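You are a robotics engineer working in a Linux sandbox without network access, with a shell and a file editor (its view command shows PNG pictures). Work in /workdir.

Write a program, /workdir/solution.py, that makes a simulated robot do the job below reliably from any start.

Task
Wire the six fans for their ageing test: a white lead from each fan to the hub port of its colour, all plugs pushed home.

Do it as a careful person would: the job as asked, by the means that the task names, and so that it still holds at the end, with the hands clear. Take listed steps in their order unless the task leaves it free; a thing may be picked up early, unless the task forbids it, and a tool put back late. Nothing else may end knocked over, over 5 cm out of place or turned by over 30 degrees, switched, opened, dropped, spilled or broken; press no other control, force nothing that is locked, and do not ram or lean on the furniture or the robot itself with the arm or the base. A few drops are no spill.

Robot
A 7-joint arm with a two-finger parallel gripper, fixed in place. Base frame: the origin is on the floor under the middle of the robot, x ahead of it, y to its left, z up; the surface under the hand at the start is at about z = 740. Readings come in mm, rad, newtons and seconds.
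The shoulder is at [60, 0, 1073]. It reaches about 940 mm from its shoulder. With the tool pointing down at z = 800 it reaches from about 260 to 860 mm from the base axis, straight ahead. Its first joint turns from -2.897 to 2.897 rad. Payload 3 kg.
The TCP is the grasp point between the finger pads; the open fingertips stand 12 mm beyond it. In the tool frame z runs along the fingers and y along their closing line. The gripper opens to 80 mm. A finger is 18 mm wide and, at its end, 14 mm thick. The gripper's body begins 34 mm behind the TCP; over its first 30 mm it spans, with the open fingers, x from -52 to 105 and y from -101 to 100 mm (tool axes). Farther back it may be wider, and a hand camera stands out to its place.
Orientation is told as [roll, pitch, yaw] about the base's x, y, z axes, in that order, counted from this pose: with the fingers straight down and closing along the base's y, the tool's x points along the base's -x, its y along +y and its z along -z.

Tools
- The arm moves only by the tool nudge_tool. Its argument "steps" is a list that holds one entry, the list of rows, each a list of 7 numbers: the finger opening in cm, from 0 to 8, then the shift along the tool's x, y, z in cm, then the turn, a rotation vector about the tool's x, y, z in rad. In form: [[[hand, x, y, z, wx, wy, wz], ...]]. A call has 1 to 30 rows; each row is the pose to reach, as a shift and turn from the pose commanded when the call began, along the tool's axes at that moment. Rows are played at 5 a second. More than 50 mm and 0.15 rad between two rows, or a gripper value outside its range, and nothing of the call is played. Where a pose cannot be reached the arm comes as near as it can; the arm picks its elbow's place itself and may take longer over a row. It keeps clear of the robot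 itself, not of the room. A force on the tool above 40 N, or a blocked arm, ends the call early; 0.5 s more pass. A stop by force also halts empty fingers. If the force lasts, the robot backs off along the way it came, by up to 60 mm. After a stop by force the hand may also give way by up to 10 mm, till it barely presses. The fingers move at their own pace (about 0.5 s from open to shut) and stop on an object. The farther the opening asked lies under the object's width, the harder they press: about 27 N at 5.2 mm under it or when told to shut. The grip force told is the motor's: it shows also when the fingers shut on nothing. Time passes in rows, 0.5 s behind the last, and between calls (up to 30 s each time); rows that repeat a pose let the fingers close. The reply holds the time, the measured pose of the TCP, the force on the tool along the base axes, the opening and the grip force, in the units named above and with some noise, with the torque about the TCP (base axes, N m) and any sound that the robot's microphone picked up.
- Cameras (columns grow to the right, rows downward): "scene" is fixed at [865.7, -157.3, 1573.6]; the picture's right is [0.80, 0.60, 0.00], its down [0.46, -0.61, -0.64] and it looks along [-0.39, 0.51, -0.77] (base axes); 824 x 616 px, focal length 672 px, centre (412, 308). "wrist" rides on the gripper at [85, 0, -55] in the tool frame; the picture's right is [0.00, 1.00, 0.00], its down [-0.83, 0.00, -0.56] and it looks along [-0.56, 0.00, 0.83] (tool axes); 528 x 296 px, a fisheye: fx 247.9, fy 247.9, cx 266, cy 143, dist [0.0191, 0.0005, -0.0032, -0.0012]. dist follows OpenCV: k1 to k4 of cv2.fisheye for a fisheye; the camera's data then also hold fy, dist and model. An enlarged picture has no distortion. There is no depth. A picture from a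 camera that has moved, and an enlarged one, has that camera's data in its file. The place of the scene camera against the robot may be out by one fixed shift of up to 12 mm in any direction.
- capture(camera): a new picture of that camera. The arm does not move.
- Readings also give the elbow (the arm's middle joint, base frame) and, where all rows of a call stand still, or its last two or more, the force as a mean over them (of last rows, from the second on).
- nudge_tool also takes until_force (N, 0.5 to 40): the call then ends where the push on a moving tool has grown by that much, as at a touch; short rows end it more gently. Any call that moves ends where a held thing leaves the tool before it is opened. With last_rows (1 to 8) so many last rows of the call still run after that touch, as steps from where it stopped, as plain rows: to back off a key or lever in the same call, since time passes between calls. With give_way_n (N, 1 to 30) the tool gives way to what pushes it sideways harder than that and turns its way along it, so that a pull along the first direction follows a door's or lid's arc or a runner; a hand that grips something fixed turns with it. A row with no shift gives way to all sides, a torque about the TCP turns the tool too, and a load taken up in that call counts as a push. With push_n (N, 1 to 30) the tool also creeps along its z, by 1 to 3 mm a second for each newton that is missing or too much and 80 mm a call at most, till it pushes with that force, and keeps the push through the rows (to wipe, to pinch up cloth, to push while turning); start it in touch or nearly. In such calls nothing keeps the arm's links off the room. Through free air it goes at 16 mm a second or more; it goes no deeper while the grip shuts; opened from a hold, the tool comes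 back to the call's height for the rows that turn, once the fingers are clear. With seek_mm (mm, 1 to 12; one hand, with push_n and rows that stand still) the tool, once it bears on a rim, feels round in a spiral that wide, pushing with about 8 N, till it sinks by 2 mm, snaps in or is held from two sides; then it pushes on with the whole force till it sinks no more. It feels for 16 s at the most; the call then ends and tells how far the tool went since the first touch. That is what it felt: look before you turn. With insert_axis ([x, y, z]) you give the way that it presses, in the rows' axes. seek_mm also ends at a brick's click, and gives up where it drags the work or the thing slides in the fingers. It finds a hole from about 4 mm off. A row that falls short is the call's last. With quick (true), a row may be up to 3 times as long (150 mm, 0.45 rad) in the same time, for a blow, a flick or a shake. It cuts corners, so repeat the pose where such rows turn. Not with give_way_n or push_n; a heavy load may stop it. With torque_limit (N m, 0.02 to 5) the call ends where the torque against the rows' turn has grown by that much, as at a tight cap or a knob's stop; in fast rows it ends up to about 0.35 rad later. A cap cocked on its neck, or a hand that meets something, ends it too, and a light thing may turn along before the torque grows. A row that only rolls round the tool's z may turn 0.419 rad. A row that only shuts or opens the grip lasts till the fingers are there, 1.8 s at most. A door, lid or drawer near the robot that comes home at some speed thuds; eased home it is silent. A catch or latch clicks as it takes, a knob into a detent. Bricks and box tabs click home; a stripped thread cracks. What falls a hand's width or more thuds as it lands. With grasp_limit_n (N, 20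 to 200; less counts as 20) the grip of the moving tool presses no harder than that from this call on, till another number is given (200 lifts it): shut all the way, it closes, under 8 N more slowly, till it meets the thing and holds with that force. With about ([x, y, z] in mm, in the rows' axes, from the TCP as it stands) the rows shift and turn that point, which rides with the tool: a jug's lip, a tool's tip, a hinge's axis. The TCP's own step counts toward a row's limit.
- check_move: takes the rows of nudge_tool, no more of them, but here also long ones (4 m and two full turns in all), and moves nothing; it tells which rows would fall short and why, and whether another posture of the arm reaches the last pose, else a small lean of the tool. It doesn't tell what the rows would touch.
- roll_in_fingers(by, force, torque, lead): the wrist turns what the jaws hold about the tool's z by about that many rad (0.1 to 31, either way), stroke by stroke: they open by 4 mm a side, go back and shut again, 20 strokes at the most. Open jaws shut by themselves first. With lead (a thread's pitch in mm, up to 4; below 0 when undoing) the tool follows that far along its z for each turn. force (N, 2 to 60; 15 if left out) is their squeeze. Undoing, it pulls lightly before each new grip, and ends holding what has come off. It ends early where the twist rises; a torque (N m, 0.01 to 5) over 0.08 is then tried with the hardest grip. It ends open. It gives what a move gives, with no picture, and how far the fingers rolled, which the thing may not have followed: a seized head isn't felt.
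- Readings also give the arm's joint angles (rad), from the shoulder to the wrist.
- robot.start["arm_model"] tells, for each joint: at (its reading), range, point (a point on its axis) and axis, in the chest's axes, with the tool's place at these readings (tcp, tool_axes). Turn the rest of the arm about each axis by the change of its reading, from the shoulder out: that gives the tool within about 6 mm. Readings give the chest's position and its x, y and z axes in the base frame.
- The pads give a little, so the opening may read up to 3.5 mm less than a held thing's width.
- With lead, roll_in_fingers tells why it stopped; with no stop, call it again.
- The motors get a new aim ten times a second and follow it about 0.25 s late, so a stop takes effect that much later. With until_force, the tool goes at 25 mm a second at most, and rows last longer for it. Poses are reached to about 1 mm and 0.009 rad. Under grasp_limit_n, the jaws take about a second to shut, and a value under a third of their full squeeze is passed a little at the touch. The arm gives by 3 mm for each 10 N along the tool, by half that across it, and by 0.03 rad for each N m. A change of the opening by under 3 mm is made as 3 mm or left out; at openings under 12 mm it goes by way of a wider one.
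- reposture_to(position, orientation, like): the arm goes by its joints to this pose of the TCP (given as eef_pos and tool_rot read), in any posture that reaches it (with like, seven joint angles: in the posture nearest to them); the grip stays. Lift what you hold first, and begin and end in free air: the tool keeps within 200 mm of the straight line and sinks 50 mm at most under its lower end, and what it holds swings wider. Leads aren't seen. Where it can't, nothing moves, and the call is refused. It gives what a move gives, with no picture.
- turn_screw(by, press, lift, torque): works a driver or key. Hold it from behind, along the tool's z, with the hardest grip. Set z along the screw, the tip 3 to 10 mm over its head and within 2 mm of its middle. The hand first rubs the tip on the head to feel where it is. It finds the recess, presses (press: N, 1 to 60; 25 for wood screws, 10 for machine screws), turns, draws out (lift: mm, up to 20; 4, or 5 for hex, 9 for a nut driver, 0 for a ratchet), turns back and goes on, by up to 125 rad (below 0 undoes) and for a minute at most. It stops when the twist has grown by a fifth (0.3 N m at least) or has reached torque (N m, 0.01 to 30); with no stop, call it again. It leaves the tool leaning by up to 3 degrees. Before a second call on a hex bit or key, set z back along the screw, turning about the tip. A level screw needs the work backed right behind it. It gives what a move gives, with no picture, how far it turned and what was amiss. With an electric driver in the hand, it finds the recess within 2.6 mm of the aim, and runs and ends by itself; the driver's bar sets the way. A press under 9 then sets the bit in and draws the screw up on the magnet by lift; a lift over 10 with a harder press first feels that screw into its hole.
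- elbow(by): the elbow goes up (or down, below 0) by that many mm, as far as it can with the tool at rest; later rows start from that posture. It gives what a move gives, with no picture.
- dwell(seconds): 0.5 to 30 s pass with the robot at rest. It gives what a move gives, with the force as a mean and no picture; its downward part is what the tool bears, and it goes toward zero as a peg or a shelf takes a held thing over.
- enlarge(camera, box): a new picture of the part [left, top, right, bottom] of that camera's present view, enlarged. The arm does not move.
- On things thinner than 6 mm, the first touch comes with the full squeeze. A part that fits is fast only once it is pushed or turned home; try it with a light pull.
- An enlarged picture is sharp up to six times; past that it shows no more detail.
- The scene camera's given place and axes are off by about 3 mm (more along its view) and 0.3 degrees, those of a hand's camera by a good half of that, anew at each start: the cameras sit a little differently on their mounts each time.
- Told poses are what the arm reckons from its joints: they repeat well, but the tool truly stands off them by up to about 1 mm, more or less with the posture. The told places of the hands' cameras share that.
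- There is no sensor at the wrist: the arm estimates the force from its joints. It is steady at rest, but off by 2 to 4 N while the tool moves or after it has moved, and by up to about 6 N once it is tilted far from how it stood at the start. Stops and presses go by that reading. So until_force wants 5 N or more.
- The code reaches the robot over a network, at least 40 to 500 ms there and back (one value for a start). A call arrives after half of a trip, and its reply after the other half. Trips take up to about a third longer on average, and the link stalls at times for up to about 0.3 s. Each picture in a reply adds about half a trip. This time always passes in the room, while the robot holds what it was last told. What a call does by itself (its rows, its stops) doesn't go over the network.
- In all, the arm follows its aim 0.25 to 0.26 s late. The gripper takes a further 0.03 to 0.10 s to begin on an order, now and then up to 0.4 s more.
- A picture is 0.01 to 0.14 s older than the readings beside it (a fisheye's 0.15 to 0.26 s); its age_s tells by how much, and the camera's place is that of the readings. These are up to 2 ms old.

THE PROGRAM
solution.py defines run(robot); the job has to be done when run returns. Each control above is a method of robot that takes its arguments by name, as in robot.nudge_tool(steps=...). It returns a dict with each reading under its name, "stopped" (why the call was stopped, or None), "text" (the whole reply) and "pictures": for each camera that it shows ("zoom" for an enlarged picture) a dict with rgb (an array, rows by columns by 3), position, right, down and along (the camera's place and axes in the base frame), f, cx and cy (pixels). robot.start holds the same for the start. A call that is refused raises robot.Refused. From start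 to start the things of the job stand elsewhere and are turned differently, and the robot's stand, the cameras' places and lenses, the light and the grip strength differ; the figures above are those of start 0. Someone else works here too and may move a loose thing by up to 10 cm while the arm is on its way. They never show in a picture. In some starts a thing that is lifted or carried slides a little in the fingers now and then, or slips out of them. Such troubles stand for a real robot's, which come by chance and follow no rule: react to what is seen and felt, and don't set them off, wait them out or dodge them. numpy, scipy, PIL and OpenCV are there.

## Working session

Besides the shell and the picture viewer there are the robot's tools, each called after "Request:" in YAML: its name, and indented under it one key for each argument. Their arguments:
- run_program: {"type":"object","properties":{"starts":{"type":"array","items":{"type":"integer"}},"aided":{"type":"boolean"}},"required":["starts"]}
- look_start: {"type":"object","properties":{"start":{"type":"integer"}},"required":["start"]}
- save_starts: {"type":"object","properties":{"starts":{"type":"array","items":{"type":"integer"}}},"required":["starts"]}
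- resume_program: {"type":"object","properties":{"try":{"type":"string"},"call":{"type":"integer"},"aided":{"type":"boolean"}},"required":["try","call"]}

Start 0 reads:
time_s: 0.0
eef_pos: [271.0, 336.0, 1019.7]
tool_rot: [0.0, 0.0, 0.002]
ft_force: [0.0, 0.0, 0.0]
ft_torque: [0.0, 0.0, 0.0]
gripper_width: 80.1
grasp_force: 0.0
joint angles: [0.991, -0.394, 0.017, 2.625, 0.009, 0.911, 1.002]
elbow: [34.1, -37.0, 1396.1]
chest position: [-0.0, 0.0, 1073.0]
chest axes: [[1.0, 0.0004, 0.0], [-0.0004, 1.0, 0.0], [0.0, 0.0, 1.0]]
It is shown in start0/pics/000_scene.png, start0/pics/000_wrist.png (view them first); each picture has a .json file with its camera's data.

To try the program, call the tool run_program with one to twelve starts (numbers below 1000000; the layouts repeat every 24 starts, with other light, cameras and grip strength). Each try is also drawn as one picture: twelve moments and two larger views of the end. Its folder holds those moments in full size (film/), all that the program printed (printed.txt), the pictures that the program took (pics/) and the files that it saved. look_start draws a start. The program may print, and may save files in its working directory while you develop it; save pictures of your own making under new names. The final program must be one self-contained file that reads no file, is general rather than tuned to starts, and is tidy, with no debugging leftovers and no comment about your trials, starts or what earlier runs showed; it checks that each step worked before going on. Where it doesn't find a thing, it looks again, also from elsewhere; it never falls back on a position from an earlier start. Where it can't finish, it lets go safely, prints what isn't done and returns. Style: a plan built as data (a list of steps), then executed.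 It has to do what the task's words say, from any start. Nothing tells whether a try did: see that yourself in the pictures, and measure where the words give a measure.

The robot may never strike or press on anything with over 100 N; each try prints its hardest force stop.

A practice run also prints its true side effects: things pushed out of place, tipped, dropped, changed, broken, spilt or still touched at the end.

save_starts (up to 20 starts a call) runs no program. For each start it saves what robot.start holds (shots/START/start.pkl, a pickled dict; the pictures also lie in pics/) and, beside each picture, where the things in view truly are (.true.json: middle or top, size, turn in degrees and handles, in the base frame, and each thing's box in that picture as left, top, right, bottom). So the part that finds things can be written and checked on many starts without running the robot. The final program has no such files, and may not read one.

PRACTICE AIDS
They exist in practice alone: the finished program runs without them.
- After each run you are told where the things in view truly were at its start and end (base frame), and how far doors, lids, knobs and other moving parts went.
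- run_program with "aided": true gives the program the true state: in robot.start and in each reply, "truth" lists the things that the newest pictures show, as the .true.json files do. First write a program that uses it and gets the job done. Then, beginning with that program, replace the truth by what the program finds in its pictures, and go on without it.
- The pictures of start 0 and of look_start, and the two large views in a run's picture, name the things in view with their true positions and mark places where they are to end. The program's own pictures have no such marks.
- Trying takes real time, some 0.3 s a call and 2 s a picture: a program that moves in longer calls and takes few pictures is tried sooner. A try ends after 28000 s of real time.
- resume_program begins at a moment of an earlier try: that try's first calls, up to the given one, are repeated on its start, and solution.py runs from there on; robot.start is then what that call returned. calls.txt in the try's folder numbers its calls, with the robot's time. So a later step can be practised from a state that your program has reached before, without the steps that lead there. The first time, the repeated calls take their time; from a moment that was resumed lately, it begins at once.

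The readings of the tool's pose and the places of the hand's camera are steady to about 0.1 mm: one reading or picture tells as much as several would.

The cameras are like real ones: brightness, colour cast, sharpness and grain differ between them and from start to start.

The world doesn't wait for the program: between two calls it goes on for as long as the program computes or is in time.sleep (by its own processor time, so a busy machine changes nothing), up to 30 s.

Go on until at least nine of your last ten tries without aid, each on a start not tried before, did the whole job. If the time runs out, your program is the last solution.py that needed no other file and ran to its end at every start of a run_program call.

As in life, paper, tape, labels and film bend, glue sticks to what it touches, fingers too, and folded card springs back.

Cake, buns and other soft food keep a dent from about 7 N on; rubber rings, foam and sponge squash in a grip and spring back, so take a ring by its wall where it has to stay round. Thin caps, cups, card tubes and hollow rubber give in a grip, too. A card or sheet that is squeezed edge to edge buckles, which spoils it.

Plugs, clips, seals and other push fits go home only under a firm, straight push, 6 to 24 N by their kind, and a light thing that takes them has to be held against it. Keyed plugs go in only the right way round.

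View /workdir/start0/pics/000_scene.png

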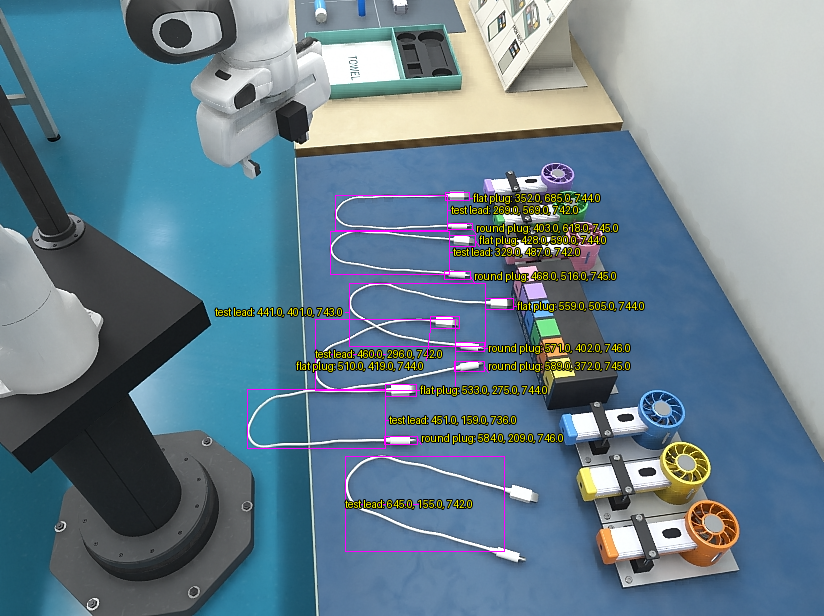

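View /workdir/start0/pics/000_wrist.png

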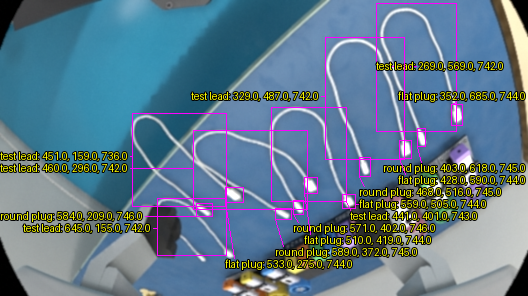

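```bash
cd /workdir; ls -laR . | head -50; cat start0/pics/*.json; nproc; free -g; python3 -c "import cv2, scipy, numpy; print(cv2.__version__, scipy.__version__, numpy.__version__)"
```

```text
.:
total 16
drwxr-xr-x  4 agent agent 4096 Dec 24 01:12 .
drwxr-xr-x 22 root  root  4096 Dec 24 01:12 ..
drwxr-xr-x  2 agent agent 4096 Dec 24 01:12 pics
drwxr-xr-x  3 agent agent 4096 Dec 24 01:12 start0

./pics:
total 8
drwxr-xr-x 2 agent agent 4096 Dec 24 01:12 .
drwxr-xr-x 4 agent agent 4096 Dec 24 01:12 ..

./start0:
total 12
drwxr-xr-x 3 agent agent 4096 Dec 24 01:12 .
drwxr-xr-x 4 agent agent 4096 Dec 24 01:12 ..
drwxr-xr-x 2 agent agent 4096 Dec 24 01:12 pics

./start0/pics:
total 868
drwxr-xr-x 2 agent agent   4096 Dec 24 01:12 .
drwxr-xr-x 3 agent agent   4096 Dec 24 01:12 ..
-rw-r--r-- 1 agent agent    196 Jan  1  1970 000_scene.json
-rw-r--r-- 1 agent agent 650620 Jan  1  1970 000_scene.png
-rw-r--r-- 1 agent agent    268 Jan  1  1970 000_wrist.json
-rw-r--r-- 1 agent agent 218932 Jan  1  1970 000_wrist.png
{"position": [865.7, -157.3, 1573.6], "right": [0.7983, 0.6023, 0.0], "down": [0.4619, -0.6122, -0.6417], "along": [-0.3865, 0.5123, -0.7669], "f": 671.7, "cx": 412.0, "cy": 308.0, "age_s": 0.083}{"position": [186.4, 336.6, 1074.6], "right": [-0.0014, 1.0, 0.0011], "down": [0.826, 0.0006, 0.5635], "along": [0.5635, 0.0017, -0.826], "f": 247.9, "cx": 266.0, "cy": 143.0, "fy": 247.9, "dist": [0.0191, 0.0005, -0.0032, -0.0012], "model": "fisheye", "age_s": 0.209}2
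               total        used        free      shared  buff/cache   available
Mem:               3           0           3           0           0           3
Swap:              0           0           0
4.12.0 1.16.1 2.3.5
```

Request:
save_starts:
  starts: [0,1,2,3,4,5,6,7,8,9,10,11]

```text
shots/0: start.pkl, pics/000_scene.true.json, pics/000_wrist.true.json
shots/1: start.pkl, pics/000_scene.true.json, pics/000_wrist.true.json
shots/2: start.pkl, pics/000_scene.true.json, pics/000_wrist.true.json
shots/3: start.pkl, pics/000_scene.true.json, pics/000_wrist.true.json
shots/4: start.pkl, pics/000_scene.true.json, pics/000_wrist.true.json
shots/5: start.pkl, pics/000_scene.true.json, pics/000_wrist.true.json
shots/6: start.pkl, pics/000_scene.true.json, pics/000_wrist.true.json
shots/7: start.pkl, pics/000_scene.true.json, pics/000_wrist.true.json
shots/8: start.pkl, pics/000_scene.true.json, pics/000_wrist.true.json
shots/9: start.pkl, pics/000_scene.true.json, pics/000_wrist.true.json
shots/10: start.pkl, pics/000_scene.true.json, pics/000_wrist.true.json
shots/11: start.pkl, pics/000_scene.true.json, pics/000_wrist.true.json
```

Request:
save_starts:
  starts: [12,13,14,15,16,17,18,19,20,21,22,23]

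```text
shots/12: start.pkl, pics/000_scene.true.json, pics/000_wrist.true.json
shots/13: start.pkl, pics/000_scene.true.json, pics/000_wrist.true.json
shots/14: start.pkl, pics/000_scene.true.json, pics/000_wrist.true.json
shots/15: start.pkl, pics/000_scene.true.json, pics/000_wrist.true.json
shots/16: start.pkl, pics/000_scene.true.json, pics/000_wrist.true.json
shots/17: start.pkl, pics/000_scene.true.json, pics/000_wrist.true.json
shots/18: start.pkl, pics/000_scene.true.json, pics/000_wrist.true.json
shots/19: start.pkl, pics/000_scene.true.json, pics/000_wrist.true.json
shots/20: start.pkl, pics/000_scene.true.json, pics/000_wrist.true.json
shots/21: start.pkl, pics/000_scene.true.json, pics/000_wrist.true.json
shots/22: start.pkl, pics/000_scene.true.json, pics/000_wrist.true.json
shots/23: start.pkl, pics/000_scene.true.json, pics/000_wrist.true.json
```

```bash
cd /workdir; ls shots/0/pics; cat shots/0/pics/000_scene.true.json; echo; python3 -c "
import pickle
s=pickle.load(open('shots/0/start.pkl','rb'))
for k,v in s.items():
    if k=='pictures':
        for c,p in v.items(): print(c,{a:(b if a!='rgb' else b.shape) for a,b in p.items()})
    else: print(k,v)
"
```

```text
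000_scene.json
000_scene.png
000_scene.true.json
000_wrist.json
000_wrist.png
000_wrist.true.json
{"time_s": 0.0, "things": [{"name": "test lead", "centre": [269.0, 569.0, 742.0], "corners": [[332.0, 669.0, 744.0], [189.0, 542.0, 742.0], [221.0, 496.0, 742.0], [383.0, 602.0, 745.0]], "top_z": 746.0, "box": [335, 195, 447, 230]}, {"name": "flat plug", "centre": [352.0, 685.0, 744.0], "size": [16.0, 9.0, 36.0], "yaw": -53.0, "tilt": 90, "foot_top_z": [740.0, 749.0], "box": [445, 192, 469, 200]}, {"name": "round plug", "centre": [403.0, 618.0, 745.0], "size": [11.0, 11.0, 36.0], "yaw": -53.0, "tilt": 90, "foot_top_z": [740.0, 751.0], "box": [447, 223, 472, 229]}, {"name": "test lead", "centre": [329.0, 487.0, 742.0], "corners": [[405.0, 577.0, 744.0], [245.0, 473.0, 742.0], [270.0, 422.0, 742.0], [445.0, 504.0, 745.0]], "top_z": 746.0, "box": [330, 231, 449, 274]}, {"name": "flat plug", "centre": [428.0, 590.0, 744.0], "size": [16.0, 9.0, 36.0], "yaw": -61.0, "tilt": 90, "foot_top_z": [740.0, 749.0], "box": [449, 235, 475, 246]}, {"name": "round plug", "centre": [468.0, 516.0, 745.0], "size": [11.0, 11.0, 36.0], "yaw": -61.0, "tilt": 90, "foot_top_z": [740.0, 751.0], "box": [444, 271, 470, 279]}, {"name": "test lead", "centre": [441.0, 401.0, 743.0], "corners": [[537.0, 491.0, 744.0], [356.0, 400.0, 742.0], [374.0, 347.0, 744.0], [547.0, 390.0, 745.0]], "top_z": 746.0, "box": [349, 283, 485, 346]}, {"name": "flat plug", "centre": [559.0, 505.0, 744.0], "size": [16.0, 9.0, 36.0], "yaw": -56.0, "tilt": 90, "foot_top_z": [740.0, 749.0], "box": [485, 298, 513, 309]}, {"name": "round plug", "centre": [571.0, 402.0, 746.0], "size": [11.0, 11.0, 36.0], "yaw": -62.0, "tilt": 90, "foot_top_z": [740.0, 751.0], "box": [455, 342, 484, 351]}, {"name": "test lead", "centre": [460.0, 296.0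, 742.0], "corners": [[572.0, 353.0, 745.0], [488.0, 406.0, 744.0], [392.0, 255.0, 742.0], [438.0, 212.0, 742.0]], "top_z": 746.0, "box": [315, 319, 455, 390]}, {"name": "flat plug", "centre": [510.0, 419.0, 744.0], "size": [16.0, 9.0, 36.0], "yaw": -60.0, "tilt": 90, "foot_top_z": [740.0, 749.0], "box": [430, 316, 459, 328]}, {"name": "round plug", "centre": [589.0, 372.0, 745.0], "size": [11.0, 11.0, 36.0], "yaw": -41.0, "tilt": 90, "foot_top_z": [740.0, 751.0], "box": [454, 361, 484, 371]}, {"name": "test lead", "centre": [451.0, 159.0, 736.0], "corners": [[513.0, 259.0, 744.0], [372.0, 133.0, 721.0], [409.0, 87.0, 720.0], [563.0, 193.0, 745.0]], "top_z": 746.0, "box": [247, 389, 385, 448]}, {"name": "flat plug", "centre": [533.0, 275.0, 744.0], "size": [16.0, 9.0, 36.0], "yaw": -51.0, "tilt": 90, "foot_top_z": [740.0, 749.0], "box": [385, 384, 416, 396]}, {"name": "round plug", "centre": [584.0, 209.0, 746.0], "size": [11.0, 11.0, 36.0], "yaw": -53.0, "tilt": 90, "foot_top_z": [740.0, 751.0], "box": [384, 436, 417, 444]}, {"name": "test lead", "centre": [645.0, 155.0, 742.0], "corners": [[735.0, 232.0, 744.0], [560.0, 154.0, 742.0], [577.0, 100.0, 742.0], [763.0, 153.0, 745.0]], "top_z": 746.0, "box": [345, 456, 504, 551]}]}
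stopped None
text time_s: 0.0
eef_pos: [271.0, 336.0, 1019.7]
tool_rot: [0.0, 0.0, 0.002]
ft_force: [0.0, 0.0, 0.0]
ft_torque: [0.0, 0.0, 0.0]
gripper_width: 80.1
grasp_force: 0.0
joint angles: [0.991, -0.394, 0.017, 2.625, 0.009, 0.911, 1.002]
elbow: [34.1, -37.0, 1396.1]
chest position: [-0.0, 0.0, 1073.0]
chest axes: [[1.0, 0.0004, 0.0], [-0.0004, 1.0, 0.0], [0.0, 0.0, 1.0]]
time_s 0.0
eef_pos [271.0, 336.0, 1019.7]
tool_rot [0.0, 0.0, 0.002]
ft_force [0.0, 0.0, 0.0]
ft_torque [0.0, 0.0, 0.0]
gripper_width 80.1
grasp_force 0.0
joint angles [0.991, -0.394, 0.017, 2.625, 0.009, 0.911, 1.002]
elbow [34.1, -37.0, 1396.1]
chest position [-0.0, 0.0, 1073.0]
chest axes [[1.0, 0.0004, 0.0], [-0.0004, 1.0, 0.0], [0.0, 0.0, 1.0]]
scene {'position': array([ 865.7, -157.3, 1573.6]), 'right': array([0.7983, 0.6023, 0.    ]), 'down': array([ 0.4619, -0.6122, -0.6417]), 'along': array([-0.3865,  0.5123, -0.7669]), 'f': 671.7, 'cx': 412.0, 'cy': 308.0, 'age_s': 0.083, 'rgb': (616, 824, 3)}
wrist {'position': array([ 186.4,  336.6, 1074.6]), 'right': array([-0.0014,  1.    ,  0.0011]), 'down': array([8.260e-01, 6.000e-04, 5.635e-01]), 'along': array([ 0.5635,  0.0017, -0.826 ]), 'f': 247.9, 'cx': 266.0, 'cy': 143.0, 'fy': 247.9, 'dist': array([ 0.0191,  0.0005, -0.0032, -0.0012]), 'model': 'fisheye', 'age_s': 0.209, 'rgb': (296, 528, 3)}
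arm_model {'at': [0.99082, -0.39479, 0.01833, 2.62445, 0.0089, 0.91159, 1.00164], 'range': [[-2.86234, 2.86234], [-1.72788, 1.72788], [-2.86234, 2.86234], [0.10472, 3.03687], [-2.86234, 2.86234], [-0.57596, 3.12414], [-3.64774, 2.07694]], 'point': [[60.0, 0.0, 0.0], [60.0, 0.0, 0.0], [-6.6, -101.7, 291.7], [33.9, -37.2, 323.4], [223.9, 261.7, 153.5], [223.9, 261.7, 153.5], [271.3, 335.8, 46.6]], 'axis': [[0.0, 0.0, 1.0], [-0.8365, 0.548, 0.0], [-0.2108, -0.3218, 0.9231], [-0.8456, 0.5337, -0.007], [0.4256, 0.6663, -0.6122], [-0.8427, 0.5383, 0.0], [0.0001, 0.0002, -1.0]], 'slides': [False, False, False, False, False, False, False], 'tcp': [271.3, 335.9, -53.4], 'tool_axes': [[-1.0, -0.0006, -0.0001], [-0.0006, 1.0, 0.0002], [0.0001, 0.0002, -1.0]]}
```

View /workdir/shots/0/pics/000_scene.png

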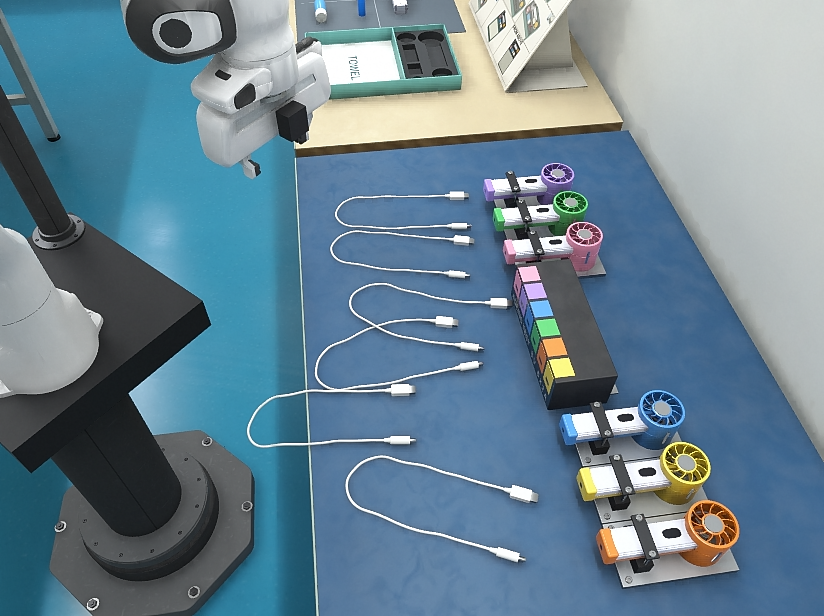

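```bash
cd /workdir; mkdir -p tmp; python3 -c "
from PIL import Image
for k in range(4):
    W=Image.new('RGB',(824*2,616*3))
    for i in range(6):
        W.paste(Image.open(f'shots/{k*6+i}/pics/000_scene.png').resize((824,616)),((i%2)*824,(i//2)*616))
    W.save(f'tmp/m{k}.png')
import json,pickle
for i in range(24):
    s=pickle.load(open(f'shots/{i}/start.pkl','rb'))
    t=json.load(open(f'shots/{i}/pics/000_scene.true.json'))
    p=s['pictures']['scene']
    print(i,s['eef_pos'],s['tool_rot'],s['chest position'],p['position'],p['along'],p['f'],p['rgb'].shape,s['pictures']['wrist']['f'],s['pictures']['wrist']['rgb'].shape, sorted(set(x['name'] for x in t['things'])), len(t['things']))
"; cat shots/0/pics/000_wrist.true.json
```

```text
0 [271.0, 336.0, 1019.7] [0.0, 0.0, 0.002] [-0.0, 0.0, 1073.0] [ 865.7 -157.3 1573.6] [-0.3865  0.5123 -0.7669] 671.7 (616, 824, 3) 247.9 (296, 528, 3) ['flat plug', 'round plug', 'test lead'] 16
1 [124.4, -401.1, 1015.2] [-0.002, -0.002, -0.002] [0.2, -0.0, 1072.9] [ -12.8 -656.2 1649.5] [ 0.4405  0.2685 -0.8566] 592.0 (616, 824, 3) 247.9 (296, 528, 3) ['flat plug', 'round plug', 'test lead'] 16
2 [522.1, 73.0, 1106.2] [0.0, 0.0, 0.0] [-0.1, -0.1, 1072.8] [  79.  -776.8 1490.7] [ 0.3779  0.6555 -0.6538] 727.0 (616, 824, 3) 247.9 (296, 528, 3) ['flat plug', 'round plug', 'test lead'] 16
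3 [275.8, -414.1, 1105.7] [0.0, 0.0, 0.0] [-0.1, -0.1, 1073.0] [ 183.8 -963.1 1662.7] [ 0.1724  0.5193 -0.837 ] 591.8 (616, 824, 3) 247.9 (296, 528, 3) ['flat plug', 'round plug', 'test lead'] 16
4 [504.7, 225.3, 1016.0] [0.0, 0.002, 0.0] [0.1, 0.1, 1073.0] [-258.8  413.8 1496.5] [ 0.7069 -0.1518 -0.6908] 685.9 (616, 824, 3) 247.9 (296, 528, 3) ['flat plug', 'round plug', 'test lead'] 16
5 [399.7, 93.9, 1071.8] [0.0, 0.0, 0.0] [0.0, -0.2, 1073.2] [ 859.6 -140.1 1637.8] [-0.3385  0.4616 -0.82  ] 668.1 (616, 824, 3) 247.9 (296, 528, 3) ['flat plug', 'round plug', 'test lead'] 16
6 [481.0, 182.0, 1037.0] [0.0, 0.0, 0.0] [0.0, 0.0, 1073.0] [ 165.8  908.8 1524.1] [ 0.1659 -0.6546 -0.7375] 725.2 (616, 824, 3) 247.9 (296, 528, 3) ['flat plug', 'round plug', 'test lead'] 16
7 [391.8, 123.4, 1104.7] [0.0, 0.0, -0.002] [0.0, -0.0, 1072.8] [ 760.7 -358.5 1352.2] [-0.4476  0.6794 -0.5814] 678.9 (616, 824, 3) 247.9 (296, 528, 3) ['flat plug', 'round plug', 'test lead'] 16
8 [40.1, 445.3, 1059.7] [0.002, 0.0, 0.002] [0.2, -0.2, 1073.0] [-157.5  879.  1393. ] [ 0.4768 -0.5995 -0.6428] 680.1 (616, 824, 3) 247.9 (296, 528, 3) ['flat plug', 'round plug', 'test lead'] 16
9 [495.3, 34.9, 1045.9] [0.0, 0.0, 0.0] [0.1, -0.1, 1072.9] [1049.2   39.7 1584.7] [-0.5165  0.3551 -0.7792] 568.2 (616, 824, 3) 247.9 (296, 528, 3) ['flat plug', 'round plug', 'test lead'] 16
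10 [238.1, 479.8, 1089.4] [-0.002, 0.0, 0.002] [-0.0, 0.0, 1073.0] [ 444.3 -224.  1558.1] [-0.0157  0.676  -0.7367] 715.1 (616, 824, 3) 247.9 (296, 528, 3) ['flat plug', 'round plug', 'test lead'] 16
11 [491.5, -59.6, 1033.3] [0.0, -0.002, 0.0] [-0.0, -0.0, 1073.1] [ 990.4 -345.1 1118.6] [-0.6019  0.7414 -0.2967] 780.5 (616, 824, 3) 247.9 (296, 528, 3) ['flat plug', 'round plug', 'test lead'] 16
12 [477.3, 85.9, 1077.6] [-0.002, 0.002, 0.003] [0.2, -0.0, 1072.9] [ 854.6 -301.  1156.9] [-0.4608  0.8235 -0.3309] 802.4 (616, 824, 3) 247.9 (296, 528, 3) ['flat plug', 'round plug', 'test lead'] 16
13 [355.4, 330.6, 1102.6] [-0.002, 0.0, 0.0] [-0.1, 0.1, 1073.0] [ 177.9  955.1 1666.4] [ 0.1178 -0.4932 -0.8619] 632.6 (616, 824, 3) 247.9 (296, 528, 3) ['flat plug', 'round plug', 'test lead'] 16
14 [384.6, -295.6, 1027.3] [0.0, 0.0, 0.0] [0.1, 0.1, 1072.8] [-397.7 -442.7 1625.6] [ 0.5804  0.081  -0.8103] 650.8 (616, 824, 3) 247.9 (296, 528, 3) ['flat plug', 'round plug', 'test lead'] 16
15 [271.9, 400.2, 1058.8] [0.0, 0.0, 0.002] [0.2, -0.0, 1073.0] [  37.8 1000.8 1438.7] [ 0.2896 -0.6819 -0.6717] 712.0 (616, 824, 3) 247.9 (296, 528, 3) ['flat plug', 'round plug', 'test lead'] 16
16 [559.0, 6.8, 1093.0] [0.0, 0.0, 0.001] [-0.2, -0.2, 1073.1] [ 480.9 -716.5 1428.8] [ 0.0448  0.7596 -0.6489] 693.1 (616, 824, 3) 247.9 (296, 528, 3) ['flat plug', 'round plug', 'test lead'] 16
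17 [482.1, -42.9, 1073.2] [0.0, 0.001, 0.002] [0.1, -0.2, 1073.1] [ -90.   475.3 1660.8] [ 0.4463 -0.2436 -0.8611] 635.5 (616, 824, 3) 247.9 (296, 528, 3) ['flat plug', 'round plug', 'test lead'] 16
18 [348.8, 132.8, 1083.6] [0.0, 0.003, 0.002] [0.1, -0.1, 1073.0] [ 774.9  464.2 1594.4] [-0.3037 -0.5174 -0.8   ] 699.1 (616, 824, 3) 247.9 (296, 528, 3) ['flat plug', 'round plug', 'test lead'] 16
19 [212.7, 477.3, 1029.8] [0.0, 0.0, 0.002] [0.0, -0.1, 1073.0] [1040.4   65.7 1500.9] [-0.6108  0.2814 -0.7401] 604.4 (616, 824, 3) 247.9 (296, 528, 3) ['flat plug', 'round plug', 'test lead'] 16
20 [361.6, -323.5, 1104.2] [0.0, 0.0, 0.0] [-0.2, -0.1, 1072.9] [   6.2 -760.2 1378.2] [ 0.4862  0.6605 -0.5722] 692.5 (616, 824, 3) 247.9 (296, 528, 3) ['flat plug', 'round plug', 'test lead'] 16
21 [529.4, -67.4, 1111.4] [0.002, -0.002, 0.0] [0.1, -0.2, 1073.1] [ 582.2  534.6 1569.3] [-0.1496 -0.5846 -0.7974] 699.3 (616, 824, 3) 247.9 (296, 528, 3) ['flat plug', 'round plug', 'test lead'] 16
22 [146.7, 481.5, 1095.3] [-0.002, -0.002, 0.002] [-0.0, -0.0, 1073.0] [1014.3   -3.1 1640.4] [-0.5561  0.2279 -0.7992] 555.0 (616, 824, 3) 247.9 (296, 528, 3) ['flat plug', 'round plug', 'test lead'] 16
23 [401.6, 87.0, 1063.5] [0.0, 0.0, 0.003] [0.0, 0.0, 1073.0] [1067.5  164.2 1396.3] [-0.727   0.2317 -0.6464] 636.3 (616, 824, 3) 247.9 (296, 528, 3) ['flat plug', 'round plug', 'test lead'] 16
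{"time_s": 0.0, "things": [{"name": "test lead", "centre": [269.0, 569.0, 742.0], "corners": [[332.0, 669.0, 744.0], [189.0, 542.0, 742.0], [221.0, 496.0, 742.0], [383.0, 602.0, 745.0]], "top_z": 746.0, "box": [376, 3, 456, 131]}, {"name": "flat plug", "centre": [352.0, 685.0, 744.0], "size": [16.0, 9.0, 36.0], "yaw": -53.0, "tilt": 90, "foot_top_z": [740.0, 749.0], "box": [451, 104, 462, 125]}, {"name": "round plug", "centre": [403.0, 618.0, 745.0], "size": [11.0, 11.0, 36.0], "yaw": -53.0, "tilt": 90, "foot_top_z": [740.0, 751.0], "box": [417, 128, 425, 146]}, {"name": "test lead", "centre": [329.0, 487.0, 742.0], "corners": [[405.0, 577.0, 744.0], [245.0, 473.0, 742.0], [270.0, 422.0, 742.0], [445.0, 504.0, 745.0]], "top_z": 746.0, "box": [325, 37, 404, 159]}, {"name": "flat plug", "centre": [428.0, 590.0, 744.0], "size": [16.0, 9.0, 36.0], "yaw": -61.0, "tilt": 90, "foot_top_z": [740.0, 749.0], "box": [399, 140, 411, 158]}, {"name": "round plug", "centre": [468.0, 516.0, 745.0], "size": [11.0, 11.0, 36.0], "yaw": -61.0, "tilt": 90, "foot_top_z": [740.0, 751.0], "box": [359, 157, 370, 176]}, {"name": "test lead", "centre": [441.0, 401.0, 743.0], "corners": [[537.0, 491.0, 744.0], [356.0, 400.0, 742.0], [374.0, 347.0, 744.0], [547.0, 390.0, 745.0]], "top_z": 746.0, "box": [271, 107, 346, 201]}, {"name": "flat plug", "centre": [559.0, 505.0, 744.0], "size": [16.0, 9.0, 36.0], "yaw": -56.0, "tilt": 90, "foot_top_z": [740.0, 749.0], "box": [342, 194, 355, 208]}, {"name": "round plug", "centre": [571.0, 402.0, 746.0], "size": [11.0, 11.0, 36.0], "yaw": -62.0, "tilt": 90, "foot_top_z": [740.0, 751.0], "box": [293, 200, 303, 214]}, {"name": "test lead", "centre": [460.0, 296.0, 742.0], "corners": [[572.0, 353.0, 745.0], [488.0, 406.0, 744.0], [392.0, 255.0, 742.0], [438.0, 212.0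, 742.0]], "top_z": 746.0, "box": [193, 130, 307, 209]}, {"name": "flat plug", "centre": [510.0, 419.0, 744.0], "size": [16.0, 9.0, 36.0], "yaw": -60.0, "tilt": 90, "foot_top_z": [740.0, 749.0], "box": [304, 177, 317, 193]}, {"name": "round plug", "centre": [589.0, 372.0, 745.0], "size": [11.0, 11.0, 36.0], "yaw": -41.0, "tilt": 90, "foot_top_z": [740.0, 751.0], "box": [275, 208, 291, 219]}, {"name": "test lead", "centre": [451.0, 159.0, 736.0], "corners": [[513.0, 259.0, 744.0], [372.0, 133.0, 721.0], [409.0, 87.0, 720.0], [563.0, 193.0, 745.0]], "top_z": 746.0, "box": [132, 113, 226, 206]}, {"name": "flat plug", "centre": [533.0, 275.0, 744.0], "size": [16.0, 9.0, 36.0], "yaw": -51.0, "tilt": 90, "foot_top_z": [740.0, 749.0], "box": [225, 187, 243, 202]}, {"name": "round plug", "centre": [584.0, 209.0, 746.0], "size": [11.0, 11.0, 36.0], "yaw": -53.0, "tilt": 90, "foot_top_z": [740.0, 751.0], "box": [196, 203, 212, 216]}, {"name": "test lead", "centre": [645.0, 155.0, 742.0], "corners": [[735.0, 232.0, 744.0], [560.0, 154.0, 742.0], [577.0, 100.0, 742.0], [763.0, 153.0, 745.0]], "top_z": 746.0, "box": [157, 198, 226, 255]}]}
```

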